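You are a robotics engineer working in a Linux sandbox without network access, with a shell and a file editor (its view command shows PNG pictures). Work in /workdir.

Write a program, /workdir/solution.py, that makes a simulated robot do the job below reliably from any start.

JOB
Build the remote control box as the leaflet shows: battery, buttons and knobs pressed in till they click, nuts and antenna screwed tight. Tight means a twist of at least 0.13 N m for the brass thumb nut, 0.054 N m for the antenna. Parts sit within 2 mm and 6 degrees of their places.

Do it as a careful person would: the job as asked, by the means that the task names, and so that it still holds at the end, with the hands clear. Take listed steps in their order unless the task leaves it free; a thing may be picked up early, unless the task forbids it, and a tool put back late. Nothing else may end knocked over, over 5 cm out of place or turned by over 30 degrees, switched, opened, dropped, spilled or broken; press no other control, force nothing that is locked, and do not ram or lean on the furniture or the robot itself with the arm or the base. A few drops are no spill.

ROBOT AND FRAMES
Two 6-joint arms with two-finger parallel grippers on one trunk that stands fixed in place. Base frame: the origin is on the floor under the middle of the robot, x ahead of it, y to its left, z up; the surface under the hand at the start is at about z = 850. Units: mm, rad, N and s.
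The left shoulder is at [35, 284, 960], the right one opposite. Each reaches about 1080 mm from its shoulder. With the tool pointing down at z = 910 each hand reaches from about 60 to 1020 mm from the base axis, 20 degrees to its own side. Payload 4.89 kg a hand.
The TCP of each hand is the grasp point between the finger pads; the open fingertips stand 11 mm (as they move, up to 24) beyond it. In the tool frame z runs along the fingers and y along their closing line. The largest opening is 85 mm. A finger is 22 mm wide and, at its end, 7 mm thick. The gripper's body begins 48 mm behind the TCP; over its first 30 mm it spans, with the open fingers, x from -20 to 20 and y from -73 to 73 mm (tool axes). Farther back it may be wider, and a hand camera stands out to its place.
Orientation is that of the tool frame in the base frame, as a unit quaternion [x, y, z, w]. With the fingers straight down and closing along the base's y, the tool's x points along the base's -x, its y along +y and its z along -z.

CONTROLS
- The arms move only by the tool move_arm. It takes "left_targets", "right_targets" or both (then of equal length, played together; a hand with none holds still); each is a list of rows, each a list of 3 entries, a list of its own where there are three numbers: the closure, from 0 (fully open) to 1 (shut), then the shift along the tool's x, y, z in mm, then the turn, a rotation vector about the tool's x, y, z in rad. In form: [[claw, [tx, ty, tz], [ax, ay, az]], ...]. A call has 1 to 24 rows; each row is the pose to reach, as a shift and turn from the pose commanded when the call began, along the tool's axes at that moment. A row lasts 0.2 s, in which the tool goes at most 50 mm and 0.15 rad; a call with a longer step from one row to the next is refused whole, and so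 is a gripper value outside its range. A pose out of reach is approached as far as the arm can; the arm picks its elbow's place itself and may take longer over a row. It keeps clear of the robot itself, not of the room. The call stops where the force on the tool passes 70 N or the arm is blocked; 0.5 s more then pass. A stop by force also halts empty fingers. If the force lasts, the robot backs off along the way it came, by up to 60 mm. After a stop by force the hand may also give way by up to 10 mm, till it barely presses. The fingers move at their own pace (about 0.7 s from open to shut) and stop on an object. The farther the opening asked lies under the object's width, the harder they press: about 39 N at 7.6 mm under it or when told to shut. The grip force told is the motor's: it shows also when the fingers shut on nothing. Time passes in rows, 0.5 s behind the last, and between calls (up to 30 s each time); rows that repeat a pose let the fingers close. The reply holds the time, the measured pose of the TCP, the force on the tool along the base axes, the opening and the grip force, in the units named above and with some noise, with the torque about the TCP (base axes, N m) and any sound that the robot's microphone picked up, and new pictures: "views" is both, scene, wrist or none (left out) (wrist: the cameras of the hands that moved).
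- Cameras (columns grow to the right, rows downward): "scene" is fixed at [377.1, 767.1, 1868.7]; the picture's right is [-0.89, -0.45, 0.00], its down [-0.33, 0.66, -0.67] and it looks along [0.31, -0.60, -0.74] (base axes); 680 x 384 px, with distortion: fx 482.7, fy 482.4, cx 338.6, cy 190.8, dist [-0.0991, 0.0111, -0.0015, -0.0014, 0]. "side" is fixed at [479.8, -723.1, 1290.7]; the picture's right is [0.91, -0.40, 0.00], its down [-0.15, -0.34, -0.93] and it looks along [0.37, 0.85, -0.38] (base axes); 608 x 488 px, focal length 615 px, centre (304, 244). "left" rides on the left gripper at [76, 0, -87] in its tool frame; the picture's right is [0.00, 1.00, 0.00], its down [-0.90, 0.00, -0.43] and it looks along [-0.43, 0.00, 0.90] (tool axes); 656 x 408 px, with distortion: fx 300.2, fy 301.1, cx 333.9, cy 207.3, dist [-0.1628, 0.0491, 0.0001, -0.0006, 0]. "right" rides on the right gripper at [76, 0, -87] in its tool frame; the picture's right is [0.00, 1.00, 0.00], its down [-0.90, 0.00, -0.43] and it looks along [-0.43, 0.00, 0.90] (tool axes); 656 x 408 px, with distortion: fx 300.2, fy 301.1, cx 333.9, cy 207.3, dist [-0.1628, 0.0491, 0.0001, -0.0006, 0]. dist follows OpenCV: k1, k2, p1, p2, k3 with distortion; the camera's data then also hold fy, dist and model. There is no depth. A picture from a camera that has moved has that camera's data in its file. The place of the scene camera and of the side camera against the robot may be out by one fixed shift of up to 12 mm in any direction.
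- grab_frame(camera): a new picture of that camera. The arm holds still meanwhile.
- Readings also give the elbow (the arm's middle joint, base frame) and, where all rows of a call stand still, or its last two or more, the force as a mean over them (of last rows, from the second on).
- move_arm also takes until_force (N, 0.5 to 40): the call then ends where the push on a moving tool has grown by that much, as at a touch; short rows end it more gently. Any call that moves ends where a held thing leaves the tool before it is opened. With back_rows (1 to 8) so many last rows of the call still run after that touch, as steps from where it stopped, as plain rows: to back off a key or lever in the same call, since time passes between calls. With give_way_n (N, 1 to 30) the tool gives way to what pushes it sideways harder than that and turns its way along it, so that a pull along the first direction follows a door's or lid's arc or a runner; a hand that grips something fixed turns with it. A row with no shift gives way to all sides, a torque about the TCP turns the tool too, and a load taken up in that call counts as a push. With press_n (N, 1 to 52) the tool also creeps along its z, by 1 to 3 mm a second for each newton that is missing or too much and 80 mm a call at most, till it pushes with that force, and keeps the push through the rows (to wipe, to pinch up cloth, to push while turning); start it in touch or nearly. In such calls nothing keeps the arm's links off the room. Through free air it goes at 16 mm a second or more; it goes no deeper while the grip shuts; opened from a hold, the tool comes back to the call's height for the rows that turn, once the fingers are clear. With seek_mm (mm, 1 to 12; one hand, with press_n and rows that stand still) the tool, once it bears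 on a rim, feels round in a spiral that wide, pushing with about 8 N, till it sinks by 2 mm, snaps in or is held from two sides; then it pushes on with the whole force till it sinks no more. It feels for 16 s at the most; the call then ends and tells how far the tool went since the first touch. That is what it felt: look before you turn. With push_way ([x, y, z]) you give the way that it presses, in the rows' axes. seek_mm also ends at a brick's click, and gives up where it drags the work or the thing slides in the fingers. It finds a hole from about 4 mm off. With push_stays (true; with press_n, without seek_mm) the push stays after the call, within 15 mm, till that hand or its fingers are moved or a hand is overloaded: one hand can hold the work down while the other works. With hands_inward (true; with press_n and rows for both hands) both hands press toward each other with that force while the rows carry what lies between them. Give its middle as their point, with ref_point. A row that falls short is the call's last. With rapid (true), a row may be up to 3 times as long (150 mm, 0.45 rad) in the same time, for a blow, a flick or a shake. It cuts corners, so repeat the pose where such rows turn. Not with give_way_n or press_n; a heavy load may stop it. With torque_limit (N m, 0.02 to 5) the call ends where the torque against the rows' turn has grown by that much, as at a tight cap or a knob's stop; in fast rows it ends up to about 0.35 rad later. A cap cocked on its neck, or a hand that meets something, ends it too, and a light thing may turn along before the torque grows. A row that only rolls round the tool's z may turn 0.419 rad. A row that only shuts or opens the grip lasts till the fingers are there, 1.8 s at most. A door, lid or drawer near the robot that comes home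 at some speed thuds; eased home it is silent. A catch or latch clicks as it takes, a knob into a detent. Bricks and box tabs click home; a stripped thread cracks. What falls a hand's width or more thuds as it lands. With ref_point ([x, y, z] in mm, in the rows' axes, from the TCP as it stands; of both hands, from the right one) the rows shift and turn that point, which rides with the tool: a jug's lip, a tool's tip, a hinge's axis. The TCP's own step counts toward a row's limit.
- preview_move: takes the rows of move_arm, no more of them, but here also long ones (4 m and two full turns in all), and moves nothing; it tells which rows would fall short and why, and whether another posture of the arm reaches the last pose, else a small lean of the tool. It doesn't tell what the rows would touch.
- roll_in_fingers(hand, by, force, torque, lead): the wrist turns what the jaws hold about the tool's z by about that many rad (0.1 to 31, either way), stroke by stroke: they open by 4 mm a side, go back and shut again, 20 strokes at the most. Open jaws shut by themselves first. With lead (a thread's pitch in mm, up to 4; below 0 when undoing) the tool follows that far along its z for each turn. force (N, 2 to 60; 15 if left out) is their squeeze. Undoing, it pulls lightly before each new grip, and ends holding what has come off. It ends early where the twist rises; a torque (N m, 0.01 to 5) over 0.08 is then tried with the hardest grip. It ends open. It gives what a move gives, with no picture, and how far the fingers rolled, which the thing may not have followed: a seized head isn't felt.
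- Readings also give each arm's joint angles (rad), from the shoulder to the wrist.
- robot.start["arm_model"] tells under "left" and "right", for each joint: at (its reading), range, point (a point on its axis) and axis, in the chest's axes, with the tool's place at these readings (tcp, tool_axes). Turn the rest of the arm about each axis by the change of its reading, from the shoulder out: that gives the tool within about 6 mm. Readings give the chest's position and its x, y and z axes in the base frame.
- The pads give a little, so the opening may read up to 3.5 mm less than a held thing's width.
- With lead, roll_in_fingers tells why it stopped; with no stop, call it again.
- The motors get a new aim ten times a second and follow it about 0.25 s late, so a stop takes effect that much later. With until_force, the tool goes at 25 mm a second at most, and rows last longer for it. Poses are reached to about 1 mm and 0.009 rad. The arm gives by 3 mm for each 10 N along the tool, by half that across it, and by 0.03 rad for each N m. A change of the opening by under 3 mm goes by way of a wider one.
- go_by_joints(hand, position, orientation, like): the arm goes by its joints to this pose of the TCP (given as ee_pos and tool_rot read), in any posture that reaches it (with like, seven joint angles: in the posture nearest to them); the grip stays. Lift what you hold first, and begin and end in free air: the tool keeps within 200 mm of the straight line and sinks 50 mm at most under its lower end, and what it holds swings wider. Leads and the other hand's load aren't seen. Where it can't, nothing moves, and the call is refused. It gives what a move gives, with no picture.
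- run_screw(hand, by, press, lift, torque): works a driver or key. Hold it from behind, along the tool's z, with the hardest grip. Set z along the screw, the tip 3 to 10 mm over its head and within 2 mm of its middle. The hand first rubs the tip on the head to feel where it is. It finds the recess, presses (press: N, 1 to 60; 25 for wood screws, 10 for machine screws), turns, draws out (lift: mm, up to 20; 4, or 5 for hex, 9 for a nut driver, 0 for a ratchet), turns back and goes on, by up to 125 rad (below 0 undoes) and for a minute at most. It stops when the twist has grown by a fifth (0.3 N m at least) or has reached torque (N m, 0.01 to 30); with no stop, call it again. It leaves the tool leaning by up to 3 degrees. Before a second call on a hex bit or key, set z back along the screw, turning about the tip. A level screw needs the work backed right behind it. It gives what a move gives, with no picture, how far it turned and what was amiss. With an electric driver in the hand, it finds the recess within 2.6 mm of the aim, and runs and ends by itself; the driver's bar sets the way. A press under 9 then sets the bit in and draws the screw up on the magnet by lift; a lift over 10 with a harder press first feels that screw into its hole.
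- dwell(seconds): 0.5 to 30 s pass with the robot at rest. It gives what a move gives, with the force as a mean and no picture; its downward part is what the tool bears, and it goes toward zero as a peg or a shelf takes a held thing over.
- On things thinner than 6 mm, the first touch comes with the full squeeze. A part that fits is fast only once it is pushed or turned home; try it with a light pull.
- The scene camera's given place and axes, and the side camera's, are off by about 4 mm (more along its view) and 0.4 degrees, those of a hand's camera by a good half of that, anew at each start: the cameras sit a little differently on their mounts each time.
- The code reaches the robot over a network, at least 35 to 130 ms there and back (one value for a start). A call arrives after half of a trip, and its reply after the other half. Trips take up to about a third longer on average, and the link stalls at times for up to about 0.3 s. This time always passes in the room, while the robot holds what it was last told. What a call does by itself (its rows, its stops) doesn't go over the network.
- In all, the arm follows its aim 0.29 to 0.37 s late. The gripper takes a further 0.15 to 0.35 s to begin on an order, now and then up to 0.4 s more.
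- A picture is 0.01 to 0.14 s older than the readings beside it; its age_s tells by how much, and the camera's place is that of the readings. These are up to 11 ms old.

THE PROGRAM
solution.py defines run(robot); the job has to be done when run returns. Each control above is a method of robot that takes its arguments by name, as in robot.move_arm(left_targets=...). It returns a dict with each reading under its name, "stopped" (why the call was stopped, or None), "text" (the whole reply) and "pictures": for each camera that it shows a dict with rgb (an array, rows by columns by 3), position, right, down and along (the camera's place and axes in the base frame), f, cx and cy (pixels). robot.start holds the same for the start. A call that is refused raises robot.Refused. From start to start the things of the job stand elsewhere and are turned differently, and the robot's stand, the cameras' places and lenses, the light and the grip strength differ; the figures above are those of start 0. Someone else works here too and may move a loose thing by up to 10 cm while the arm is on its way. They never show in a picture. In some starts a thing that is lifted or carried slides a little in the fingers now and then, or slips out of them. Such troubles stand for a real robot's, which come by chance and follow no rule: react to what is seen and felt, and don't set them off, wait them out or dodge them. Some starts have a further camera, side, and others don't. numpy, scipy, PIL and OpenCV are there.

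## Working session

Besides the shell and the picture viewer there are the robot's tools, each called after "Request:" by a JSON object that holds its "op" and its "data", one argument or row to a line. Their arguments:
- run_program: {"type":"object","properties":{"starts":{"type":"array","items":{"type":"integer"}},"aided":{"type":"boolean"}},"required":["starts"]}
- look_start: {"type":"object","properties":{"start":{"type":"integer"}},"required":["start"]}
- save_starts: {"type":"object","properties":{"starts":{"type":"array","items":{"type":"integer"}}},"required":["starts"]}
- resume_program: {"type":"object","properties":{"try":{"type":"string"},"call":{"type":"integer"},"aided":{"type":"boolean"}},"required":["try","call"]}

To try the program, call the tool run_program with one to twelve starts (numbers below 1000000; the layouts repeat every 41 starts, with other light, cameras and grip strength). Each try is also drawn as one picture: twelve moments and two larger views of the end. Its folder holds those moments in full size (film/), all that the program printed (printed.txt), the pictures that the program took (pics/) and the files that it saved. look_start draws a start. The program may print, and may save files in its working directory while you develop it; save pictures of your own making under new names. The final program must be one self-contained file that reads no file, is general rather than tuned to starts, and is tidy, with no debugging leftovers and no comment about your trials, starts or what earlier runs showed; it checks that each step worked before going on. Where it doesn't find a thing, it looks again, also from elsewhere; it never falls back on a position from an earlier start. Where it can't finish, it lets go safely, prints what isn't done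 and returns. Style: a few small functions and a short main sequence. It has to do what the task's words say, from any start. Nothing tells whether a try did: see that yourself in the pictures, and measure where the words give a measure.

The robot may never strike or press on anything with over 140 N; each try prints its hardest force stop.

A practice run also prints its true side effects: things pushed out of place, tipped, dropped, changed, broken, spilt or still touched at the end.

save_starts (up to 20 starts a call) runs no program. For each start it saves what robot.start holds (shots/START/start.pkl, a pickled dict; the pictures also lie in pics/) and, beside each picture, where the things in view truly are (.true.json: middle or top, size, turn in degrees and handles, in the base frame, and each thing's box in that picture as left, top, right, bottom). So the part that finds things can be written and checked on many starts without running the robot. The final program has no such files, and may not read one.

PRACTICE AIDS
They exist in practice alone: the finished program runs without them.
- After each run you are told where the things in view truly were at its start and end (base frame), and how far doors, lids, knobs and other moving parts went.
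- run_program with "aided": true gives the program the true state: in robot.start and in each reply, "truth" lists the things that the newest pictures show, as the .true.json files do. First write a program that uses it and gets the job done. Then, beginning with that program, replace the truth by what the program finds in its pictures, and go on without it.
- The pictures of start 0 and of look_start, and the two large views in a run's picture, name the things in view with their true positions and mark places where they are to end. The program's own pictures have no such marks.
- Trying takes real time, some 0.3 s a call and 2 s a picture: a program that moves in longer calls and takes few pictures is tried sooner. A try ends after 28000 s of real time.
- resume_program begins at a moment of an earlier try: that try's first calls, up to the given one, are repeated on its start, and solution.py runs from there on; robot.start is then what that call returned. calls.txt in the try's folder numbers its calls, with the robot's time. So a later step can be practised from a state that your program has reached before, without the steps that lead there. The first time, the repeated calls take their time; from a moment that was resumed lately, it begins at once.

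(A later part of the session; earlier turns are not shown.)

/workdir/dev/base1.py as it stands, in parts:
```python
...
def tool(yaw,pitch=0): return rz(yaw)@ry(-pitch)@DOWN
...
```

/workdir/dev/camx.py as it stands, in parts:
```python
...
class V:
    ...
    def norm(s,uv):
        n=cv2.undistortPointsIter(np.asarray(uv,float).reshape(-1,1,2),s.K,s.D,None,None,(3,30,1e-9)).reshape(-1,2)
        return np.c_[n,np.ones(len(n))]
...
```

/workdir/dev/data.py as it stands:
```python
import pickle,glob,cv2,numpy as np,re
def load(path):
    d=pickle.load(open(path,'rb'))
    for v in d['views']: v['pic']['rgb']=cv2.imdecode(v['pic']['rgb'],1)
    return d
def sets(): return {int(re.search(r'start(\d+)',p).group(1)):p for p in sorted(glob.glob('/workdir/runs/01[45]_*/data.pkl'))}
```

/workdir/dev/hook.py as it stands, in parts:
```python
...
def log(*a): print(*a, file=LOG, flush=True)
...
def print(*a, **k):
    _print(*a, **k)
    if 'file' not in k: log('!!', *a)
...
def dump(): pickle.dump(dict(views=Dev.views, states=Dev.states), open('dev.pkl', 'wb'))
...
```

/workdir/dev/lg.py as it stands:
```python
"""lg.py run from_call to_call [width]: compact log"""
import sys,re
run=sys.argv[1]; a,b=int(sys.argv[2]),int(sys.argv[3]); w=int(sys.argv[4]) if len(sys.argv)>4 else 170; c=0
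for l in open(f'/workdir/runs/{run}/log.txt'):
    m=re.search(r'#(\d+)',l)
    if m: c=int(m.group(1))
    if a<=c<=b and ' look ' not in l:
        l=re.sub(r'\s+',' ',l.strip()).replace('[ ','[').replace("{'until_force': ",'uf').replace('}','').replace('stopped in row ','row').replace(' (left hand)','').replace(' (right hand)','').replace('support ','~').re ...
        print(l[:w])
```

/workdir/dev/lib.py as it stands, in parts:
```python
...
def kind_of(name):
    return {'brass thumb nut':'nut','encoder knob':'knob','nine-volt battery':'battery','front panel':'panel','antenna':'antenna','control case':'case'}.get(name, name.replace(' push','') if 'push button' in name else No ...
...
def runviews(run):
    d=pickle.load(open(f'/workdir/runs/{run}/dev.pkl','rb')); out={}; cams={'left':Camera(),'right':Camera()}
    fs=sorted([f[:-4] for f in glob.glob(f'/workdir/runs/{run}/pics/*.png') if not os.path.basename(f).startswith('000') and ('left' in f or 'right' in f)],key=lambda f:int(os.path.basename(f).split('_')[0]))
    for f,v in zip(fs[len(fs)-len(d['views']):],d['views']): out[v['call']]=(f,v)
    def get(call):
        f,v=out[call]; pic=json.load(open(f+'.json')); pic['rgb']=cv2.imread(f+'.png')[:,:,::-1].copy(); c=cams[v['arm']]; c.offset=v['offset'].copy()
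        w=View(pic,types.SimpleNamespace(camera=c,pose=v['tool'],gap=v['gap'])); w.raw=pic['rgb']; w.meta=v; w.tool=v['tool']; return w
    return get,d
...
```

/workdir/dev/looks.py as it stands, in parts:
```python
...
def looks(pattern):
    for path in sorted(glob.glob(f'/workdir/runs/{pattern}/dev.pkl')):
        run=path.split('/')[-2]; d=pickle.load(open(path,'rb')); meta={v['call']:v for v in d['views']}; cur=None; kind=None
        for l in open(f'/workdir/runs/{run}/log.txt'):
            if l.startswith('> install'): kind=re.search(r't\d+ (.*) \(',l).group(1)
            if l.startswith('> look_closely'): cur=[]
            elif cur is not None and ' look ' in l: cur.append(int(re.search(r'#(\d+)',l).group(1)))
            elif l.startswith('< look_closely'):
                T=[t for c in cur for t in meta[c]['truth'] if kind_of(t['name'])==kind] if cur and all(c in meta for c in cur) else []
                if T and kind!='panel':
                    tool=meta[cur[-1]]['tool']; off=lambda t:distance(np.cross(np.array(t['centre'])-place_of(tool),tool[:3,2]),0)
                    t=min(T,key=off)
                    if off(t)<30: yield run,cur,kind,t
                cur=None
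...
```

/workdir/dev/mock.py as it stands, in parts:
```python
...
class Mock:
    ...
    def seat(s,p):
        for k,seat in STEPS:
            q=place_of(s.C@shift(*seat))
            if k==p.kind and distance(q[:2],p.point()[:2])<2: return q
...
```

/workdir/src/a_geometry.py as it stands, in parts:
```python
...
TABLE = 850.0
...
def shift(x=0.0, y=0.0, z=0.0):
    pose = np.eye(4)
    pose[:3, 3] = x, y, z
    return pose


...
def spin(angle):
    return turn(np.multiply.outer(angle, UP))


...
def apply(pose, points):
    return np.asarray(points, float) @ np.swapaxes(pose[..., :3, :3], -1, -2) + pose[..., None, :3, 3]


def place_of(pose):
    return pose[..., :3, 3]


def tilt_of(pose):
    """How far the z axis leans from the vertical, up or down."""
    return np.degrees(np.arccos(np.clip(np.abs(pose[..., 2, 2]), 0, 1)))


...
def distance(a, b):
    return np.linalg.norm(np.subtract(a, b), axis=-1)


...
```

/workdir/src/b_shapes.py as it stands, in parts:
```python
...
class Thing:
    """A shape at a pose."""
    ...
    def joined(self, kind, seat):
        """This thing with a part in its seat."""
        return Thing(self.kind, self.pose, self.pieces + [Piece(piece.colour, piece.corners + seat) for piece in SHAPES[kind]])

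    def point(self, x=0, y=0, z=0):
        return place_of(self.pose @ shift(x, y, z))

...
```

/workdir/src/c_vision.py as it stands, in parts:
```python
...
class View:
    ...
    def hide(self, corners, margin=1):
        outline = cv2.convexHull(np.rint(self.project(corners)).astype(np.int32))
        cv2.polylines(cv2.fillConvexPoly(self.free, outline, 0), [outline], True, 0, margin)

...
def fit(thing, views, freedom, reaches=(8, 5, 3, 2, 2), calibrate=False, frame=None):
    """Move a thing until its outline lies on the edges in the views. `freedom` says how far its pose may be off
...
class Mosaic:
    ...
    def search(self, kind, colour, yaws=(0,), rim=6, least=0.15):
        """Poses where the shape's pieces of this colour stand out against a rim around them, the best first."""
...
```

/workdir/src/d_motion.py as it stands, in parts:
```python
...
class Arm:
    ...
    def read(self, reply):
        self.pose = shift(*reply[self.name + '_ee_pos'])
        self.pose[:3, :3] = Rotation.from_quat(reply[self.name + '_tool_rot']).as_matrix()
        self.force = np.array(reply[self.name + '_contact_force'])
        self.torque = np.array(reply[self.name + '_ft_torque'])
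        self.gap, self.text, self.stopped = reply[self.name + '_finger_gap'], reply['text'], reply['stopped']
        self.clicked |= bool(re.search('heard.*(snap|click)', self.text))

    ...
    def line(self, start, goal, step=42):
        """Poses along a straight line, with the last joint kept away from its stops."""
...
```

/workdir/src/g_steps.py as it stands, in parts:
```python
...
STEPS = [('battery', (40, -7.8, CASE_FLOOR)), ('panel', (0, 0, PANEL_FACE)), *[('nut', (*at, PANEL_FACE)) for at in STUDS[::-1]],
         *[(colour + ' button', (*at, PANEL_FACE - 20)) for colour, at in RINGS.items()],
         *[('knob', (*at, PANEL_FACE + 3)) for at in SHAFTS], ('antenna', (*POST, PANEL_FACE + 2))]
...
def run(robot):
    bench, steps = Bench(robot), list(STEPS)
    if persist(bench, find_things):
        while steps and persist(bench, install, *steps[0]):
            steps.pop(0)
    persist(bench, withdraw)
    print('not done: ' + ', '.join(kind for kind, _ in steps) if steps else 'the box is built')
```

```bash
cd /workdir && python3 - <<'E'
import re,glob,collections,numpy as np
D=collections.defaultdict(list)
for f in sorted(glob.glob('runs/0[12][089]_*/log.txt')):
    if f[5:8]=='018': continue
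    L=open(f).read().split('\n'); first=True
    for i,l in enumerate(L):
        if l.startswith('> pick'): first=True
        m=re.search(r'support line_up (.*?) \[(.*?)\] tilt (\d+) \(err \[(.*?)\] true tilt (\S+)\) (\S+)',l)
        if m and 'case' not in m.group(1):
            k=m.group(1).split()[-1]; e=[float(x) for x in m.group(4).split()]; c=re.search(r'#\d+',L[i-1]).group(0)
            D[k].append((float(m.group(6)),e,m.group(3),m.group(5),f[5:16],c,first)); first=False
for k,v in D.items():
    s=np.array([x[0] for x in v]); e=np.array([x[1] for x in v])
    print(k,len(v),'support pct',np.percentile(s,[0,5,25,50,95]).round(2),'err med',np.median(np.abs(e),0))
    for x in v:
        if x[0]<0.35 or np.linalg.norm(x[1][:2])>2 or abs(x[1][2])>1.8 or (x[3]!='None' and abs(float(x[3])-float(x[2]))>2): print('    ',x)
E
python3 dev/lg.py 020_start20 390 399 150
```

```text
battery 22 support pct [0.58 0.63 0.66 0.68 0.74] err med [0.9  0.8  0.35]
     (0.69, [-1.7, -1.5, 0.4], '1', '0', '019_start14', '#39', True)
     (0.66, [-1.8, -0.9, 0.0], '1', '0', '019_start38', '#56', True)
     (0.68, [-1.2, -1.8, -0.6], '0', '0', '019_start4/', '#40', True)
     (0.58, [0.6, 0.0, -0.8], '4', '0', '020_start20', '#89', True)
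     (0.66, [0.6, -2.1, -0.1], '0', '0', '020_start21', '#38', True)
     (0.64, [-1.4, -2.5, -0.9], '0', '0', '020_start4/', '#40', True)
     (0.68, [-1.0, -2.2, -0.6], '1', '0', '020_start52', '#37', True)
     (0.66, [-0.4, 0.2, -1.3], '3', '0', '020_start60', '#90', True)
panel 22 support pct [0.62 0.66 0.7  0.72 0.77] err med [0.35 0.45 0.8 ]
nut 62 support pct [0.39 0.41 0.46 0.52 0.61] err med [0.8 0.4 0.4]
     (0.4, [-1.1, 0.5, -2.7], '0', '1', '019_start27', '#144', False)
     (0.5, [2.3, 2.8, -2.1], '0', '0', '020_start27', '#131', False)
     (0.46, [1.7, 2.4, -2.0], '0', '1', '020_start46', '#140', False)
     (0.44, [1.6, 2.5, -1.5], '0', '1', '020_start46', '#148', False)
     (0.5, [0.8, 2.3, -1.8], '0', '1', '020_start46', '#156', False)
button 77 support pct [0.17 0.25 0.32 0.46 0.6 ] err med [0.5 0.5 0.3]
     (0.41, [-0.7, -2.2, -0.3], '0', '1', '019_start14', '#187', True)
     (0.17, [-0.7, -0.3, -0.0], '0', '0', '019_start14', '#209', True)
     (0.23, [0.2, -0.5, -0.5], '0', '0', '019_start14', '#232', True)
     (0.32, [-0.9, -0.2, -0.6], '0', '0', '019_start3/', '#299', True)
     (0.39, [0.1, -2.2, -0.2], '0', '0', '019_start33', '#191', True)
     (0.33, [-0.3, -1.8, -0.5], '0', '0', '019_start33', '#214', True)
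     (0.26, [-0.4, -0.4, 0.4], '0', '1', '019_start38', '#239', True)
     (0.28, [-0.7, 0.9, 0.0], '0', '1', '019_start4/', '#202', True)
     (0.27, [-0.7, -0.7, -0.0], '0', '1', '019_start4/', '#225', True)
     (0.27, [-2.0, 0.8, -0.1], '0', '0', '019_start8/', '#220', True)
     (0.36, [-1.8, -2.0, 0.1], '0', '1', '020_start14', '#188', True)
     (0.25, [-0.7, -0.0, 0.1], '0', '1', '020_start14', '#210', True)
     (0.28, [-0.5, -0.9, -0.2], '0', '1', '020_start14', '#233', True)
     (0.28, [-0.6, -1.1, -0.5], '0', '0', '020_start21', '#233', True)
     (0.25, [-1.1, -0.0, 0.3], '0', '1', '020_start27', '#238', True)
     (0.27, [-0.4, 0.0, -0.1], '0', '0', '020_start4/', '#202', True)
     (0.31, [-1.5, -0.1, 0.1], '0', '0', '020_start4/', '#225', True)
     (0.23, [0.8, 0.5, -0.2], '0', '2', '020_start42', '#229', True)
     (0.56, [0.9, -0.2, -1.0], '0', '3', '020_start42', '#273', True)
     (0.26, [0.3, 1.5, -0.4], '0', '0', '020_start46', '#248', True)
     (0.32, [0.6, 0.8, -0.2], '0', '0', '020_start46', '#270', True)
     (0.3, [-1.3, 0.4, -1.0], '0', '1', '020_start48', '#186', True)
     (0.3, [-0.5, 0.4, -0.2], '0', '0', '020_start51', '#209', True)
     (0.31, [-0.4, -0.9, 0.4], '0', '0', '020_start52', '#196', True)
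     (0.33, [-0.4, 1.2, -0.1], '0', '1', '020_start58', '#220', True)
     (0.26, [-0.9, 1.4, -0.6], '0', '1', '020_start60', '#304', True)
knob 59 support pct [0.08 0.45 0.51 0.58 0.65] err med [0.6 0.6 0.5]
     (0.08, [12.9, 6.4, 7.4], '0', '16', '020_start20', '#400', True)
     (0.59, [-0.2, -2.4, -4.6], '0', '0', '020_start20', '#440', False)
     (0.4, [0.6, -0.4, -0.3], '0', '4', '020_start21', '#366', True)
     (0.57, [-2.8, -0.7, -4.8], '0', '1', '020_start46', '#414', False)
antenna 65 support pct [0.37 0.4  0.45 0.49 0.55] err med [0.8 0.6 0.5]
     (0.53, [-1.7, -3.1, 2.4], '0', '1', '019_start14', '#387', False)
     (0.53, [-0.2, -2.1, 0.2], '0', '1', '019_start14', '#415', False)
     (0.51, [-1.2, -4.1, 3.4], '0', '1', '019_start14', '#419', False)
     (0.56, [-0.2, -2.0, -0.3], '0', '1', '019_start14', '#423', False)
     (0.54, [-1.4, -4.2, 3.3], '0', '1', '019_start14', '#427', False)
     (0.47, [-2.6, -0.9, 2.9], '0', '1', '019_start3/', '#430', False)
     (0.53, [-2.2, -0.8, 2.7], '0', '0', '019_start3/', '#438', False)
     (0.49, [-2.5, -1.1, 2.5], '0', '0', '019_start38', '#372', False)
     (0.48, [-2.7, -1.2, 2.3], '0', '0', '019_start38', '#380', False)
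     (0.45, [-2.1, -0.4, 2.0], '0', '0', '019_start8/', '#393', False)
     (0.46, [-2.2, -0.4, 2.8], '0', '0', '019_start8/', '#401', False)
     (0.49, [-3.0, 0.0, 2.7], '0', '0', '020_start20', '#638', False)
     (0.53, [-3.6, 0.6, 3.1], '0', '0', '020_start20', '#646', False)
     (0.43, [-1.4, -3.5, 2.4], '0', '1', '020_start21', '#393', False)
     (0.44, [-2.6, -0.9, 4.3], '0', '1', '020_start27', '#386', False)
     (0.51, [-1.2, -0.5, 2.2], '0', '0', '020_start27', '#394', False)
     (0.43, [-3.1, -0.6, 2.3], '0', '0', '020_start4/', '#356', False)
     (0.4, [-1.8, -1.0, 3.4], '0', '1', '020_start42', '#358', False)
     (0.46, [-0.5, 0.1, 2.5], '0', '1', '020_start48', '#405', False)
     (0.49, [-0.9, -0.2, 2.9], '0', '1', '020_start48', '#413', False)
     (0.4, [-1.6, 1.2, 2.7], '0', '1', '020_start51', '#340', False)
     (0.41, [-1.3, 1.0, 3.1], '0', '1', '020_start51', '#348', False)
     (0.55, [1.1, -2.5, 3.5], '0', '1', '020_start52', '#341', False)
     (0.37, [-1.3, -0.7, 2.6], '0', '0', '020_start60', '#464', False)
#390 t1040 r 14r c0.69 p [254.3 137.9 947.2] T9.7 Y59 f [0.7 -0.1 -0.1] tz -0.03 g26.0 0.0
< look_closely +13s cpu 9.7 knob [239.7 147.3 -0. ] T0 (err [0.4 -0.1 -0.1] tt0) up 1.00
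> next_move #391 t1040 (51, 6, 61)
< next_move +0s cpu 2.4 right cost 17 direct True T15/15 opening 34
> pick #391 t1040
#392 t1054 r 9r c0.60 p [250.1 142.3 910.5] T15.0 Y121 f [-0.1 -1.2 -0.5] tz 0.0 g34.4 0.1
#393 t1055 r 1r c0.60 p [250.1 142.3 910.7] T15.0 Y121 f [-0.1 0. -0.1] tz 0.01 g34.4 0.0
~pick knob [239.7 147.3 -0. ] T0 (err [0.5 -0. -0.1] tt0) 0.74
#395 t1057 r 6r c0.60 uf6 p [249.1 143.1 884.4] T15.0 Y121 f [0.3 0.2 -0.3] tz -0.03 g34.4 0.1
#396 t1059 r 3r c0.60 uf6 p [250. 144.2 876.8] T15.0 Y121 f [-0.1 0. 0.7] tz 0.01 g34.4 0.1
#397 t1060 r 1r c1.00 p [249.6 143.7 876.8] T15.0 Y121 f [-0.6 -0.2 0. ] tz -0.03 g19.9 39.3
< pick +20s cpu 0.6
#398 t1061 r 1r c1.00 p [250.3 144.3 891.5] T15.0 Y121 f [-0.5 -0.9 -0.3] tz -0.01 g19.9 39.6
#399 t1066 r 17r c1.00 p [59.5 -0.5 956.3] T15.0 Y115 f [0.1 0. -0.5] tz 0.0 g19.4 38.4
> insert #399 t1066 (51, 6, 61)
> line_up #399 t1066 (51, 6, 61)
```

```bash
cd /workdir && python3 dev/lg.py 020_start51 335 362 150; echo; echo ==52; python3 dev/lg.py 020_start52 336 372 150
```

```text
#335 t814 r 15r c1.00 p [36.8 42.9 953.8] T0.2 Y85 f [0.2 -0.1 0.7] tz 0.04 g14.9 31.2
> start_thread #335 t814 (36, 43, 60)
> line_up #335 t814 (36, 43, 60)
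~line_up antenna [36. 43.7 74.3] T0 (err [0.2 0.6 -0.2] tt0) 0.44
~line_up closed case [-0.2 0.6 0.2] T0 0.45
< line_up +0s cpu 1.2 move [-0.27 -0.92 -14.43] box [727.88 118.54 850. ] held at [-0.5 0. 29.5]
#337 t817 r 1r c1.00 p [36.9 42.8 947.6] T0.0 Y85 f [-0.6 -0.3 -0.3] tz 0.0 g14.9 32.2
#338 t819 r 8r c1.00 uf3 p [37.2 42.3 942.8] T0.1 Y85 f [0. -1.7 0.4] tz 0.01 g14.9 31.6 row7: TOUCH
#339 t820 r 1r c1.00 p [36.5 43. 952. ] T0.0 Y85 f [-0.8 0.3 -0.3] tz 0.01 g14.9 32.0
> line_up #339 t820 (36, 43, 60)
~line_up antenna [35.1 41.7 75.2] T0 (err [-1.6 1.2 2.7] tt1) 0.4
~line_up closed case [0.3 0.3 0. ] T0 0.45
< line_up +0s cpu 1.5 move [2.09 -0.84 -14.77] box [728.2 118.28 850. ] held at [-0.4 -0. 26.8]
#341 t822 r 1r c1.00 p [36.6 44.2 945.4] T0.0 Y85 f [-0.5 1.8 1.5] tz 0.0 g14.9 32.3
#342 t823 r 8r c1.00 uf3 p [37. 44.1 945.4] T0.1 Y85 f [0.1 0. 1.5] tz -0.02 g14.9 31.7 row3: TOUCH
#343 t824 r 1r c1.00 p [37. 44. 951.2] T0.2 Y85 f [-0.1 -0.9 0.1] tz 0.02 g14.9 31.9
> line_up #343 t824 (36, 43, 60)
~line_up antenna [35.9 44.7 71.8] T0 (err [0.8 1.2 -0.7] tt1) 0.42
~line_up closed case [0. 0.3 0.1] T0 0.45
< line_up +0s cpu 1.4 move [-1.69 0.2 -11.97] box [728.48 118.27 850. ] held at [-0.4 -0. 29.4]
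#345 t826 r 1r c1.00 p [36.4 41.7 947.3] T0.1 Y85 f [0.4 0.3 -0.1] tz 0.0 g14.9 32.0
#346 t828 r 7r c1.00 uf3 p [37.4 41.8 942.7] T0.1 Y85 f [-0.5 0.9 0.5] tz -0.01 g14.9 31.7 row7: TOUCH
#347 t829 r 1r c1.00 p [37.1 42. 952.3] T0.0 Y85 f [0. -0.6 0. ] tz 0.0 g14.9 31.7
> line_up #347 t829 (36, 43, 60)
~line_up antenna [36. 40.4 75.6] T0 (err [-1.3 1. 3.1] tt1) 0.41
~line_up closed case [0. -0. -0.2] T0 0.45
< line_up +0s cpu 1.4 move [2.31 0.16 -14.81] box [728.45 118.27 850. ] held at [-0.4 -0. 26.7]
#349 t832 r 1r c1.00 p [37.1 43.8 945.6] T0.0 Y86 f [0.2 -0.2 0.6] tz 0.01 g14.9 31.2
#350 t833 r 8r c1.00 uf3 p [37. 43.9 945.6] T0.0 Y86 f [0.1 -0.1 0.7] tz 0.0 g14.9 32.1 row3: TOUCH
#351 t834 r 1r c1.00 p [38.1 44.6 951. ] T0.0 Y86 f [-0.3 0. 0.1] tz -0.01 g14.9 32.0
> line_up #351 t834 (36, 43, 60)
~line_up antenna [37. 45.4 71.4] T0 (err [0.8 0.3 -0.1] tt1) 0.4
~line_up closed case [0.1 -0.1 0.3] T0 0.45
< line_up +0s cpu 1.4 move [-2.16 0.09 -11.93] box [728.4 118.19 850. ] held at [-0.4 -0. 29.6]
#353 t836 r 1r c1.00 p [36.9 42.2 947.4] T0.0 Y86 f [0.2 -0.1 -0.8] tz 0.03 g14.9 31.5
#354 t838 r 7r c1.00 uf3 p [36.7 42.7 945. ] T0.0 Y86 f [0. -0.1 1. ] tz -0.02 g14.9 32.1 row6: TOUCH
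#355 t839 r 1r c1.00 p [36.7 42.5 944.6] T0.0 Y86 f [-1. 0.1 3. ] tz 0.0 g14.9 31.7
#356 t840 r 3r c1.00 {'rapid': True p [36.8 42.2 942.8] T0.2 Y55 f [-0.2 -0.5 -2.2] tz 0.02 g14.9 31.8
#357 t843 r 7r c1.00 p [36. 41.7 945.2] T0.3 Y55 f [-4.1 1.2 -8.4] tz -0.02 g14.9 31.2
#358 t844 r 1r c1.00 p [36.7 42.3 942.8] T0.5 Y55 f [-0.1 0.4 -4.7] tz 0.05 g14.9 31.8
< start_thread +29s cpu 7.2
> tighten #358 t844 (36, 43, 60)
#359 t848 r 12r c0.75 {'rapid': True p [34.7 43.5 944.9] T0.2 Y-95 f [-0.3 0.8 0.7] tz -0.01 g21.1 0.1
#360 t851 r 12r c0.89 {'rapid': True, 'torque_limit': 0.07 p [36.5 42.1 944.6] T0.3 Y55 f [0.5 1.7 2.9] tz -0.03 g14.2 18.9
#361 t854 r 12r c0.75 {'rapid': True p [34.6 43.5 943.6] T0.2 Y-95 f [-0.7 -0.1 0. ] tz 0.0 g20.9 0.0
#362 t858 r 12r c0.89 {'rapid': True, 'torque_limit': 0.07 p [36.1 41.8 943.2] T0.3 Y56 f [0. 0.8 0.4] tz 0.01 g14.2 18.6

==52
#336 t832 r 15r c1.00 p [36.1 42.8 956.6] T15.1 Y-170 f [0.4 0.3 0.2] tz 0.02 g14.8 42.9
> start_thread #336 t832 (36, 43, 60)
> line_up #336 t832 (36, 43, 60)
~line_up antenna [36.1 43.2 73.2] T0 (err [-0.1 -0.9 -0.3] tt0) 0.45
~line_up closed case [0.4 0.4 -0.8] T0 0.61
< line_up +0s cpu 1.3 move [0.3 -0.22 -13.79] box [811.4 -147.4 850. ] held at [-9.4 0. 32.1]
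#338 t834 r 1r c1.00 p [36.1 42.5 950.5] T15.1 Y-170 f [0.3 0.1 0. ] tz 0.01 g14.8 42.5
#339 t836 r 7r c1.00 uf3 p [36.4 42.2 946.6] T15.1 Y-170 f [-2.1 0.2 -1.1] tz 0.01 g14.8 42.9 row6: TOUCH
#340 t837 r 1r c1.00 p [36.3 44. 955.6] T15.1 Y-170 f [0.4 0.4 -0.2] tz -0.05 g14.8 42.5
> line_up #340 t837 (36, 43, 60)
~line_up antenna [37.2 45.3 75. ] T0 (err [1.1 -2.5 3.5] tt1) 0.55
~line_up closed case [0.4 0.5 -0.8] T0 0.6
< line_up +0s cpu 1.3 move [0.03 0.62 -14.82] box [811.46 -148.06 850. ] held at [-8.6 0. 29.4]
#342 t839 r 1r c1.00 p [35.6 41.9 948.7] T15.1 Y-170 f [-0.7 -0.1 0.9] tz -0.01 g14.8 42.6
#343 t841 r 8r c1.00 uf3 p [35.9 42. 946.8] T15.1 Y-170 f [0.3 -0.2 -0.3] tz 0.01 g14.8 42.7 row5: TOUCH
#344 t842 r 1r c1.00 p [35.9 42. 946.8] T15.2 Y-170 f [-0.7 -2.7 4.4] tz 0.0 g14.8 43.0
#345 t845 r 14r c1.00 {'rapid': True p [35.4 41.6 946.5] T15.6 Y41 f [-6.5 5. 5. ] tz 0.01 g14.8 42.5
#346 t848 r 7r c1.00 p [35.4 41.6 946.5] T15.5 Y41 f [-1.9 6.8 -3.9] tz -0.02 g14.8 42.4
#347 t848 r 1r c1.00 p [35.4 41.6 946.5] T15.5 Y41 f [-4.8 5.5 2.4] tz -0.01 g14.8 43.1
< start_thread +16s cpu 2.7
> tighten #347 t848 (36, 43, 60)
#348 t854 r 19r c0.75 {'rapid': True p [36.3 40.8 946. ] T15.0 Y-104 f [0.2 0.2 0.3] tz -0.01 g21.2 0.0
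#349 t860 r 24r c0.89 {'rapid': True, 'torque_limit': 0.07 p [37.3 42.4 945.3] T15.2 Y-17 f [0.9 2.7 0. ] tz 0.03 g14.7 25.9
#350 t862 r 4r c0.89 {'rapid': True, 'torque_limit': 0.07 p [37.3 41.7 945.4] T15.2 Y-65 f [-1.3 1.7 1.9] tz -0.03 g14.7 25.9
#351 t868 r 24r c0.75 {'rapid': True p [36.5 40.8 945.8] T15.1 Y-152 f [0.3 -0.4 0.4] tz -0.01 g20.6 0.0
#352 t869 r 4r c0.75 {'rapid': True p [36.5 40.5 946.3] T14.9 Y-104 f [-0.6 0.9 -0.4] tz 0.0 g20.6 0.1
#353 t875 r 24r c0.89 {'rapid': True, 'torque_limit': 0.07 p [37.3 42.4 945.6] T15.2 Y-17 f [-3.6 -0.4 2.9] tz 0.02 g14.2 25.7
#354 t877 r 4r c0.89 {'rapid': True, 'torque_limit': 0.07 p [37.3 41.4 945.6] T15.2 Y-65 f [-1.1 1.4 2.6] tz 0.01 g14.2 26.0
#355 t882 r 24r c0.75 {'rapid': True p [36.1 40.6 945.4] T14.9 Y-152 f [-1.3 -0.4 0.3] tz 0.0 g20.5 0.1
#356 t885 r 4r c0.75 {'rapid': True p [37.1 41.4 943.9] T15.2 Y-105 f [-0.1 -0.3 0.2] tz -0.02 g20.5 0.1
#357 t891 r 24r c0.89 {'rapid': True, 'torque_limit': 0.07 p [37.3 42.4 943.6] T15.3 Y-17 f [0.5 4. -0.2] tz 0.03 g14.8 30.6
#358 t892 r 4r c0.89 {'rapid': True, 'torque_limit': 0.07 p [37.3 41.6 943.5] T15.4 Y-64 f [1.2 2.4 0.3] tz 0.0 g14.8 31.0
#359 t898 r 24r c0.75 {'rapid': True p [36.4 41. 943. ] T15.0 Y-152 f [-0.2 0.6 -0.5] tz 0.0 g20.4 0.0
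#360 t900 r 4r c0.75 {'rapid': True p [36.7 40.5 943.2] T14.9 Y-104 f [-0.3 0.8 -0.2] tz -0.01 g20.4 0.0
#361 t906 r 24r c0.89 {'rapid': True, 'torque_limit': 0.07 p [37.2 42.4 942.7] T15.1 Y-17 f [0.3 1.1 1.9] tz -0.03 g14.8 33.9
#362 t908 r 4r c0.89 {'rapid': True, 'torque_limit': 0.07 p [37.2 41.4 942.7] T15.1 Y-64 f [0.2 -1.1 0.8] tz 0.01 g14.8 33.8 row4: the torque grew by 
#363 t911 r 6r c0.75 {'rapid': True p [36.3 42.5 944.1] T15.0 Y-14 f [0.3 -0.4 0.5] tz -0.02 g21.0 0.1
#364 t912 r 6r c0.89 {'rapid': True, 'torque_limit': 0.07 p [36.4 42.2 944.2] T14.9 Y-17 f [1.1 0. -0.3] tz -0.06 g14.8 26.8 row3: the torque grew by 
#365 t915 r 6r c0.75 {'rapid': True p [35.3 43.3 944.2] T15.1 Y34 f [-0.1 -0.5 0.2] tz -0.01 g21.3 0.2
#366 t917 r 10r c0.89 {'rapid': True, 'torque_limit': 0.07 p [36.4 43.2 944.3] T15.0 Y32 f [0.3 -0.7 -0.4] tz -0.09 g14.6 26.3 row3: the torque grew b
#367 t919 r 6r c0.75 {'rapid': True p [34.9 43.5 944.1] T15.1 Y83 f [0.2 -0.5 0.3] tz -0.01 g20.6 0.0
#368 t921 r 14r c0.89 {'rapid': True, 'torque_limit': 0.07 p [34.8 43.6 943.9] T15.1 Y81 f [2.8 2.5 0.3] tz -0.11 g14.4 26.9 row3: the torque grew by 
#369 t923 r 6r c0.75 {'rapid': True p [34.2 42.7 943.4] T15.2 Y131 f [-0.4 0. -0.2] tz -0.01 g21.5 0.2
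#370 t925 r 18r c0.89 {'rapid': True, 'torque_limit': 0.07 p [34.3 41.9 944.2] T15.3 Y129 f [-2.5 2.4 1.9] tz -0.09 g14.7 26.5 row3: the torque grew b
#371 t927 r 6r c0.75 {'rapid': True p [34.1 40.3 943.7] T15.4 Y179 f [-0.2 -0.5 0.3] tz -0.04 g20.4 0.0
#372 t929 r 22r c0.89 {'rapid': True, 'torque_limit': 0.07 p [34.4 40. 944.2] T15.4 Y176 f [-5.2 1. 2.1] tz -0.12 g14.5 26.4 row3: the torque grew by 
```

```bash
cd /workdir && cat > dev/thr.py <<'E'
import re,glob,sys,numpy as np
def P(l):
    p=re.search(r'p \[(.*?)\] tilt (\S+).*? f \[(.*?)\]',l); return np.array([float(x) for x in p.group(1).split()]),float(p.group(2)),np.array([float(x) for x in p.group(3).split()])
want=sys.argv[1]
for f in sorted(sum([glob.glob(f'/workdir/runs/{b}_*/log.txt') for b in sys.argv[2:]],[])):
    L=open(f).read().split('\n'); run=f.split('/')[-2]; out=[]
    for i,l in enumerate(L):
        if l.startswith('> start_thread'): out=[]; seat=np.array(eval(l[l.index('('):]))
        m=re.search(r'support line_up '+want+r' \[(.*?)\] tilt (\d+) \(err \[(.*?)\] true tilt (\S+)\) (\S+)',l)
        if m:
            pos=np.array([float(x) for x in m.group(1).split()]); e=[float(x) for x in m.group(3).split()]
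            j=i
            while ' p [' not in L[j]: j-=1
            p0,T,_=P(L[j]); off=p0[2]-850-(pos[2]-e[2])
            R=[x for x in L[i:i+12] if ' p [' in x]
            if len(R)<5: continue
            p1=P(R[1]); o=f"{p1[0][2]-850-off-seat[2]:.1f}"
            if 'rapid' in R[3] and 'until' not in R[2]: o+=f"(f{P(R[2])[2][2]:.0f}) turn"
            out.append(o)
        if out and (l.startswith('< start_thread') or l.startswith('!!')): print(run[2:],f'T{T:.0f}',' | '.join(out),l[:30] if l[0]=='!' else ''); out=[]
E
python3 dev/thr.py nut 019 020; echo; python3 dev/thr.py antenna 019 020
```

```text
9_start0 T15 5.1(f3) turn 
9_start0 T0 5.3(f1) turn 
9_start14 T0 5.0(f2) turn 
9_start14 T30 3.5(f2) turn 
9_start20 T0 4.7(f1) turn 
9_start20 T25 5.2(f2) turn !! trouble: the left arm was s
9_start27 T5 5.0(f2) turn | 5.4(f1) turn | 4.9(f2) turn | 6.6(f4) turn 
9_start3 T0 5.2(f2) turn 
9_start3 T0 5.1(f3) turn 
9_start33 T0 4.7(f1) turn 
9_start33 T0 4.7(f4) turn 
9_start38 T0 5.3(f3) turn 
9_start38 T30 5.7(f4) turn 
9_start4 T0 5.6(f4) turn 
9_start8 T0 4.6(f2) turn 
9_start8 T20 5.1(f2) turn 
0_start14 T0 4.6(f2) turn 
0_start14 T30 5.0(f3) turn 
0_start20 T0 4.5(f2) turn 
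0_start20 T25 4.0(f4) turn 
0_start21 T0 4.1(f2) turn 
0_start21 T20 4.9(f2) turn 
0_start27 T0 4.2(f2) turn 
0_start27 T30 4.5(f3) turn 
0_start4 T0 5.0(f4) turn 
0_start4 T20 4.3(f1) turn 
0_start42 T0 4.3(f3) turn 
0_start42 T10 4.8(f2) turn 
0_start46 T0 4.7(f0) turn 
0_start46 T30 5.3(f4) turn | 5.2(f2) turn | 4.7(f3) turn 
0_start48 T15 5.3(f3) turn 
0_start48 T0 4.8(f1) turn 
0_start51 T5 4.6(f1) turn 
0_start51 T15 4.3(f3) turn 
0_start52 T0 5.3(f2) turn 
0_start52 T15 4.5(f3) turn 
0_start58 T0 4.2(f3) turn 
0_start58 T10 4.9(f3) turn 
0_start60 T0 5.0(f2) turn 
0_start60 T15 4.4(f1) turn 

9_start0 T20 6.5(f2) turn 
9_start14 T5 6.3(f3) turn | 6.1(f3) turn | 6.2(f2) turn | 6.9(f2) turn 
9_start3 T0 5.7(f3) turn 
9_start33 T20 5.0(f-2) turn 
9_start38 T0 6.5(f3) turn | 5.3(f3) turn 
9_start8 T0 5.2(f1) turn 
0_start20 T10 6.8(f-1) turn 
0_start21 T10 6.2(f2) turn 
0_start27 T0 6.3(f3) turn 
0_start4 T0 5.9(f-0) turn 
0_start42 T0 6.5(f3) turn 
0_start48 T20 3.4(f2) turn 
0_start51 T0 5.5(f3) turn 
0_start52 T15 2.7(f4) turn 
0_start58 T0 5.4(f-0) turn 
0_start60 T0 6.5(f3) turn 
```

```bash
cd /workdir && cat dev/held.py; python3 - <<'E'
import pickle
d=pickle.load(open('/workdir/runs/020_start46/dev.pkl','rb'))
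v=[v for v in d['views'] if v['call']==334][0]
for t in v['truth'][:12]: print({k:t[k] for k in t if k not in('box',)})
E
```

```text
from lib import *
import sys
for run in sys.argv[1:]:
    d=pickle.load(open(f'/workdir/runs/{run}/dev.pkl','rb')); last=None
    for v in d['views']:
        if not v['held']: last=None; continue
        kind,hp=v['held']; t=Thing(kind,v['tool']@hp); c=t.at(np.eye(4)).corners; mid=t.point(*(c.min(0)+c.max(0))/2)
        same=[u for u in v['truth'] if kind_of(u['name'])==kind]
        if not same or last==kind: continue
        last=kind
        u=min(same,key=lambda u:distance(u['centre'],mid))
        e=(np.array(u['centre'])-mid)@v['tool'][:3,:3]
        print(run[9:],v['call'],kind[:6],e.round(1),'tilt',u.get('tilt'),'pred',round(float(tilt_of(t.pose))),'hand',round(float(tilt_of(v['tool']))),end=' | ')
    print()
{'name': 'front panel', 'centre': [845.0, 28.0, 916.0], 'size': [190.0, 116.0, 39.0], 'yaw': -135.0, 'tilt': 0, 'foot_top_z': [896.0, 935.0]}
{'name': 'nine-volt battery', 'centre': [811.0, 7.0, 872.0], 'size': [48.0, 26.0, 18.0], 'yaw': -134.0, 'tilt': 0, 'foot_top_z': [863.0, 881.0]}
{'name': 'brass thumb nut', 'centre': [818.0, -60.0, 914.0], 'size': [20.0, 20.0, 12.0], 'yaw': -147.0, 'tilt': 0, 'foot_top_z': [908.0, 920.0]}
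{'name': 'brass thumb nut', 'centre': [934.0, 56.0, 914.0], 'size': [20.0, 20.0, 12.0], 'yaw': 20.0, 'tilt': 0, 'foot_top_z': [908.0, 920.0]}
{'name': 'green push button', 'centre': [893.0, 68.0, 902.0], 'size': [28.0, 28.0, 28.0], 'yaw': 2.0, 'tilt': 0, 'foot_top_z': [888.0, 916.0]}
{'name': 'yellow push button', 'centre': [867.0, 42.0, 902.0], 'size': [28.0, 28.0, 28.0], 'yaw': -129.0, 'tilt': 0, 'foot_top_z': [888.0, 916.0]}
{'name': 'red push button', 'centre': [866.0, 95.0, 902.0], 'size': [28.0, 28.0, 28.0], 'yaw': 88.0, 'tilt': 0, 'foot_top_z': [888.0, 916.0]}
{'name': 'blue push button', 'centre': [840.0, 69.0, 902.0], 'size': [28.0, 28.0, 28.0], 'yaw': -28.0, 'tilt': 0, 'foot_top_z': [888.0, 916.0]}
{'name': 'encoder knob', 'centre': [803.0, 30.0, 938.0], 'size': [20.0, 20.0, 16.0], 'yaw': -2.0, 'tilt': 0, 'foot_top_z': [930.0, 946.0]}
{'name': 'encoder knob', 'centre': [758.0, -214.0, 860.0], 'size': [20.0, 20.0, 16.0], 'yaw': -136.0, 'tilt': 86, 'foot_top_z': [846.0, 873.0]}
{'name': 'encoder knob', 'centre': [813.0, -12.0, 919.0], 'size': [20.0, 20.0, 16.0], 'yaw': -165.0, 'tilt': 0, 'foot_top_z': [911.0, 927.0]}
{'name': 'antenna', 'centre': [646.0, -174.0, 892.0], 'size': [15.0, 15.0, 65.0], 'yaw': -135.0, 'tilt': 0, 'foot_top_z': [859.0, 924.0]}
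```

```bash
cd /workdir && cat > dev/t_line.py <<'E'
from lib import *
import re,sys
def P(l):
    p=re.search(r'p \[(.*?)\] tilt (\S+).*? f \[(.*?)\]',l); return np.array([float(x) for x in p.group(1).split()]),float(p.group(2)),np.array([float(x) for x in p.group(3).split()])
cases=[]
for run in [os.path.basename(r) for r in sorted(glob.glob('/workdir/runs/019_*')+glob.glob('/workdir/runs/020_*'))]:
    get,d=runviews(run); L=open(f'/workdir/runs/{run}/log.txt').read().split('\n'); calls=[v['call'] for v in d['views']]
    for i,l in enumerate(L):
        if l.startswith('> line_up') and 'line_up knob' in L[i+2]:
            seat=eval(l[l.index('('):]); c=int(re.search(r'#(\d+)',L[i+1]).group(1))
            R=[]
            for x in L[i+3:i+14]:
                if x.startswith('> line_up') or x.startswith('< insert'): break
                if ' p [' in x: R.append(x)
            snap=[x for x in R if P(x)[0][2]<944.5 and 'c1.00' in x]
            if not snap: continue
            nxt=[v for v in d['views'] if v['call']>c]
            if not nxt: continue
            B=nxt[0]['box']; p,T,f=P(snap[-1]); tcp=place_of(B@shift(*p-[0,0,850]))-0.15*f*[1,1,0]
            p1=P(R[1])[0]; t1=place_of(B@shift(*p1-[0,0,850]))
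            v=get(c); st=d['states'][max(k for k in d['states'] if k<=c)]
            cases.append((run,c,seat,v,len(st['seats']),tcp,t1,P(R[1])[2][2]))
pickle.dump([(r,c,s,n,t,t1,f) for r,c,s,v,n,t,t1,f in cases],open('/workdir/dev/line.pkl','wb'))
E=[]
for run,c,seat,view,n,tcp,t1,f in cases:
    box=Thing('case',view.meta['box'])
    for kind,s in STEPS[:n]: box=(Thing('closed case',box.pose) if kind=='panel' else box).joined(kind,s)
    held=Thing('knob',view.tool@view.meta['held'][1]); part=fit(held,[view],[3,1.5,0,0,0,0],(12,8,5,3,2,2)); view.hide(part.corners,7)
    b=fit(box,[view],[2,2,.7,0,0,.7]); sight,deeper=part.middle-place_of(view.pose),b.point()[2]-TABLE
    seen=part.point()+sight*deeper/sight[2]; home=place_of(view.tool)+b.point(*seat)-seen
    ax=view.tool[:2,:2]; e=(home-tcp)[:2]@ax; s=(t1-home)[:2]@ax; E.append([*e,*s])
    print(run[2:],c,f'T{tilt_of(view.tool):.0f}','home err',e.round(1),'scatter',s.round(1),'miss',distance(t1[:2],tcp[:2]).round(1),'f',f,'deeper',deeper.round(1),'dz',(home-tcp)[2].round(1),'fit',((part.point()-held.point())[:2]@ax).round(1))
E=np.array(E); print(E.mean(0),E.std(0))
E
cd dev && OMP_NUM_THREADS=1 python3 t_line.py
```

```text
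9_start0 298 T15 home err [0.  0.2] scatter [0.3 0.3] miss 0.6 f -0.2 deeper -0.2 dz 0.1 fit [0.2 0.5]
9_start0 318 T5 home err [-0.6  0.3] scatter [-0.  -0.2] miss 0.7 f -0.5 deeper -0.4 dz 0.5 fit [-0.2  1. ]
9_start0 338 T0 home err [-0.2  0.3] scatter [ 0.  -0.5] miss 0.3 f 0.3 deeper -0.4 dz 0.2 fit [-0.4  1.1]
9_start14 281 T0 home err [-0.3  0.3] scatter [-0.3  0.2] miss 0.8 f -0.3 deeper 0.1 dz 0.5 fit [-0.3 -0.3]
9_start3 367 T5 home err [-0.3  0.2] scatter [ 0.6 -0.2] miss 0.3 f 0.8 deeper 0.1 dz 0.3 fit [-1.3 -0.2]
9_start3 386 T0 home err [ 0.2 -0.2] scatter [0.5 0.7] miss 0.9 f 0.1 deeper -0.2 dz 0.0 fit [-0.2  0.6]
9_start33 258 T0 home err [-0.3 -0.7] scatter [-0.3  0.4] miss 0.7 f 0.4 deeper -0.4 dz 0.7 fit [-1.5 -0.7]
9_start33 276 T0 home err [-0.5  0.1] scatter [0.5 0.2] miss 0.2 f 5.7 deeper -0.2 dz 1.7 fit [ 0.3 -0.9]
9_start33 299 T0 home err [ 0.1 -0.1] scatter [0.1 0.3] miss 0.3 f 7.4 deeper -0.6 dz 0.2 fit [ 0.6 -0.4]
9_start38 306 T0 home err [-0.3  0. ] scatter [ 0.7 -0.3] miss 0.5 f 0.7 deeper -0.2 dz 0.2 fit [-1.2 -0.1]
9_start38 324 T0 home err [ 0.5 -0.7] scatter [-0.2  1.1] miss 0.5 f -0.4 deeper 0.3 dz 0.6 fit [-0.5  0.6]
9_start38 342 T0 home err [0.2 0.9] scatter [-0.2 -0.9] miss 0.0 f 1.8 deeper 0.0 dz 0.2 fit [ 0.1 -0.2]
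9_start4 271 T0 home err [-0.  0.] scatter [ 0.1 -0.2] miss 0.2 f 1.0 deeper 0.2 dz 0.9 fit [-1.  -0.9]
9_start4 289 T0 home err [ 0.2 -0.2] scatter [-0.5 -0.4] miss 0.7 f 4.7 deeper 0.1 dz 0.3 fit [-0.8  0.5]
9_start8 286 T0 home err [-0.3  0.2] scatter [ 0.  -0.2] miss 0.3 f 0.3 deeper 0.1 dz 1.1 fit [-0.7 -0.7]
0_start14 278 T0 home err [-0.1  0.3] scatter [ 0.3 -0.4] miss 0.3 f 0.6 deeper -0.1 dz 0.8 fit [-0.  -0.5]
0_start14 297 T0 home err [0.2 0.8] scatter [-0.1 -0.6] miss 0.2 f 0.7 deeper 0.3 dz 0.3 fit [-1.7 -0. ]
0_start20 400 T15 home err [-0.2 -1.4] scatter [1.3 1.5] miss 1.1 f 2.6 deeper 0.6 dz -5.7 fit [1.2 0.4]
0_start20 606 T0 home err [1.5 0.6] scatter [-0.4 -0.1] miss 1.2 f 4.5 deeper -0.7 dz 0.2 fit [ 1.6 -0.2]
0_start21 328 T0 home err [-0.3  0. ] scatter [ 0.2 -0.3] miss 0.3 f 0.5 deeper 0.2 dz 0.4 fit [-0.4  0.7]
0_start21 347 T10 home err [-0.3  0.1] scatter [ 0.  -0.6] miss 0.6 f -0.4 deeper -0.5 dz 0.1 fit [-0.4  1. ]
0_start21 366 T15 home err [-0.3  0.1] scatter [0.4 0. ] miss 0.2 f 5.7 deeper -0.3 dz 2.2 fit [-0.5  1.2]
0_start27 328 T0 home err [-0.   0.5] scatter [-0.1 -0.5] miss 0.1 f -0.2 deeper 0.1 dz 0.7 fit [-0.6  0.6]
0_start27 346 T0 home err [-0.2 -0.4] scatter [0.4 1. ] miss 0.6 f 0.9 deeper 0.7 dz 0.5 fit [ 0.  -0.2]
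0_start27 364 T0 home err [0.5 1.4] scatter [-0.1  0.1] miss 1.6 f 3.2 deeper -0.4 dz 3.7 fit [ 0.4 -0.2]
0_start4 271 T0 home err [0.2 1.1] scatter [-0.7 -1.6] miss 0.7 f 1.2 deeper 0.1 dz 0.3 fit [-0.9 -1.3]
0_start4 289 T0 home err [ 0.3 -0.9] scatter [-0.6  1. ] miss 0.3 f -0.1 deeper 0.0 dz 0.1 fit [-0.7  0.5]
0_start4 330 T0 home err [-0.1  1.4] scatter [-0.  -0.3] miss 1.0 f 4.9 deeper -0.4 dz 0.6 fit [-0.3 -0.7]
0_start42 296 T15 home err [-0.3 -0.1] scatter [0.2 0.1] miss 0.1 f 0.0 deeper -0.2 dz 0.2 fit [0.5 1.3]
0_start42 314 T0 home err [-0.8  0.5] scatter [ 0.8 -0.7] miss 0.2 f -0.2 deeper 0.8 dz 0.4 fit [-0.2  0.6]
0_start42 332 T0 home err [-0.1  0.8] scatter [ 0.2 -0. ] miss 0.8 f 5.6 deeper -0.5 dz 1.4 fit [-0.8  0.3]
0_start46 315 T0 home err [-0.4 -0. ] scatter [ 0.  -0.6] miss 0.7 f 0.2 deeper -0.2 dz 0.2 fit [ 1.3 -0.3]
0_start48 253 T0 home err [ 0.2 -0.2] scatter [-0.1  0. ] miss 0.2 f 0.0 deeper -0.1 dz 0.6 fit [-0.8 -1. ]
0_start48 272 T0 home err [-0.1  0.5] scatter [-0.3 -0.5] miss 0.4 f 0.8 deeper 0.0 dz 0.7 fit [-1.  -0.6]
0_start48 320 T0 home err [0.2 1.8] scatter [0.7 0.3] miss 2.3 f 0.6 deeper -0.3 dz 0.3 fit [ 0.6 -1. ]
0_start51 278 T0 home err [-0.4  0.3] scatter [ 0.6 -0.4] miss 0.3 f -0.5 deeper 0.4 dz 0.7 fit [1.5 0.8]
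0_start51 296 T0 home err [-0.5 -0.4] scatter [0.5 0.3] miss 0.1 f 3.3 deeper 0.9 dz 0.8 fit [-1.2  1.1]
0_start52 281 T0 home err [ 0.1 -0. ] scatter [ 0.1 -0.1] miss 0.3 f 0.9 deeper -0.1 dz 0.6 fit [-0.5  1.1]
0_start52 300 T0 home err [0.3 0.3] scatter [ 0.1 -0.5] miss 0.4 f -0.7 deeper 0.4 dz 0.6 fit [-0.7  0.9]
0_start52 319 T0 home err [0.4 0.4] scatter [-0.7 -0.7] miss 0.4 f -0.1 deeper -0.5 dz 0.4 fit [-0.5  1.2]
0_start58 286 T0 home err [-0.1  0.2] scatter [ 0.3 -0.1] miss 0.3 f 0.0 deeper 0.2 dz 0.8 fit [-0.7 -0.9]
0_start58 305 T5 home err [-0.5  0.5] scatter [ 0.1 -0.8] miss 0.5 f 1.2 deeper 0.4 dz 0.5 fit [-0.8 -1.1]
0_start58 323 T0 home err [0.7 0.9] scatter [-1.1 -0.7] miss 0.5 f 1.0 deeper -0.4 dz 0.4 fit [-0.2 -1.1]
0_start60 438 T0 home err [-1.9  1.3] scatter [ 1.1 -0.5] miss 1.2 f 5.3 deeper -0.4 dz -1.4 fit [-0.4 -0.6]
[-0.08  0.25  0.1  -0.13] [0.48 0.62 0.46 0.58]
```

```bash
cd /workdir/dev && cat > t_seats.py <<'E'
from lib import *
import collections
D=collections.defaultdict(list); O=[]
for run in [os.path.basename(r) for r in sorted(glob.glob('/workdir/runs/018_*')+glob.glob('/workdir/runs/019_*')+glob.glob('/workdir/runs/020_*'))]:
    if run in('019_start20',): continue
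    d=pickle.load(open(f'/workdir/runs/{run}/dev.pkl','rb')); seen=set(); own=[]
    for v in d['views']:
        T=v['truth']; p=[t for t in T if t['name']=='front panel' and abs(t['centre'][2]-916)<1]
        if not p or v['seats']<2: continue
        F=shift(*p[0]['centre'][:2],850)@spin(p[0]['yaw']); inv=np.linalg.inv(F); own.append(place_of(inv@v['box']))
        for t in T:
            k=kind_of(t['name']); q=apply(inv,[t['centre']])[0]
            for kind,seat in STEPS[:v['seats']]:
                if kind==k and distance(q[:2],seat[:2])<5 and (seat,tuple(q.round(2))) not in seen: seen.add((seat,tuple(q.round(2)))); D[kind,seat].append(q)
            if k=='case' and ('c',tuple(q.round(2))) not in seen: seen.add(('c',tuple(q.round(2)))); D['case',(0,0,0)].append(q)
    if own: O.append(np.mean(own,0))
for k,v in D.items(): print(k,len(v),np.mean(v,0).round(2),np.std(v,0).round(2))
print('own box in true panel frame',np.mean(O,0),np.std(O,0))
E
python3 t_seats.py
```

```text
('panel', (0, 0, 58)) 29 [-0. -0. 66.] [0. 0. 0.]
('battery', (40, -7.8, 12)) 78 [39.83 -7.86 22.04] [0.75 0.63 0.19]
('case', (0, 0, 0)) 81 [-0.18  0.09 36.  ] [0.74 0.59 0.  ]
('nut', (-82, 43, 58)) 46 [-82.43  44.06  64.  ] [0.65 0.76 0.  ]
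('yellow button', (-26, 6, 38)) 39 [-25.99   5.98  52.  ] [0.4  0.44 0.  ]
('blue button', (-26, -32, 38)) 40 [-26.07 -32.07  52.  ] [0.49 0.4  0.  ]
('green button', (-62, 6, 38)) 48 [-62.07   6.19  52.  ] [0.42 0.57 0.  ]
('red button', (-62, -32, 38)) 51 [-62.12 -31.98  52.  ] [0.51 0.61 0.  ]
('knob', (51, 6, 61)) 39 [51.01  6.11 69.  ] [0.36 0.45 0.  ]
('knob', (30, -32, 61)) 33 [ 29.86 -33.08  69.  ] [0.49 0.48 0.  ]
('knob', (72, -32, 61)) 29 [ 71.93 -33.11  69.  ] [0.54 0.55 0.  ]
('nut', (82, 43, 58)) 68 [81.6  44.18 64.12] [0.69 0.68 0.68]
own box in true panel frame [ 0.1   0.32 -0.  ] [0.54 0.54 0.  ]
```

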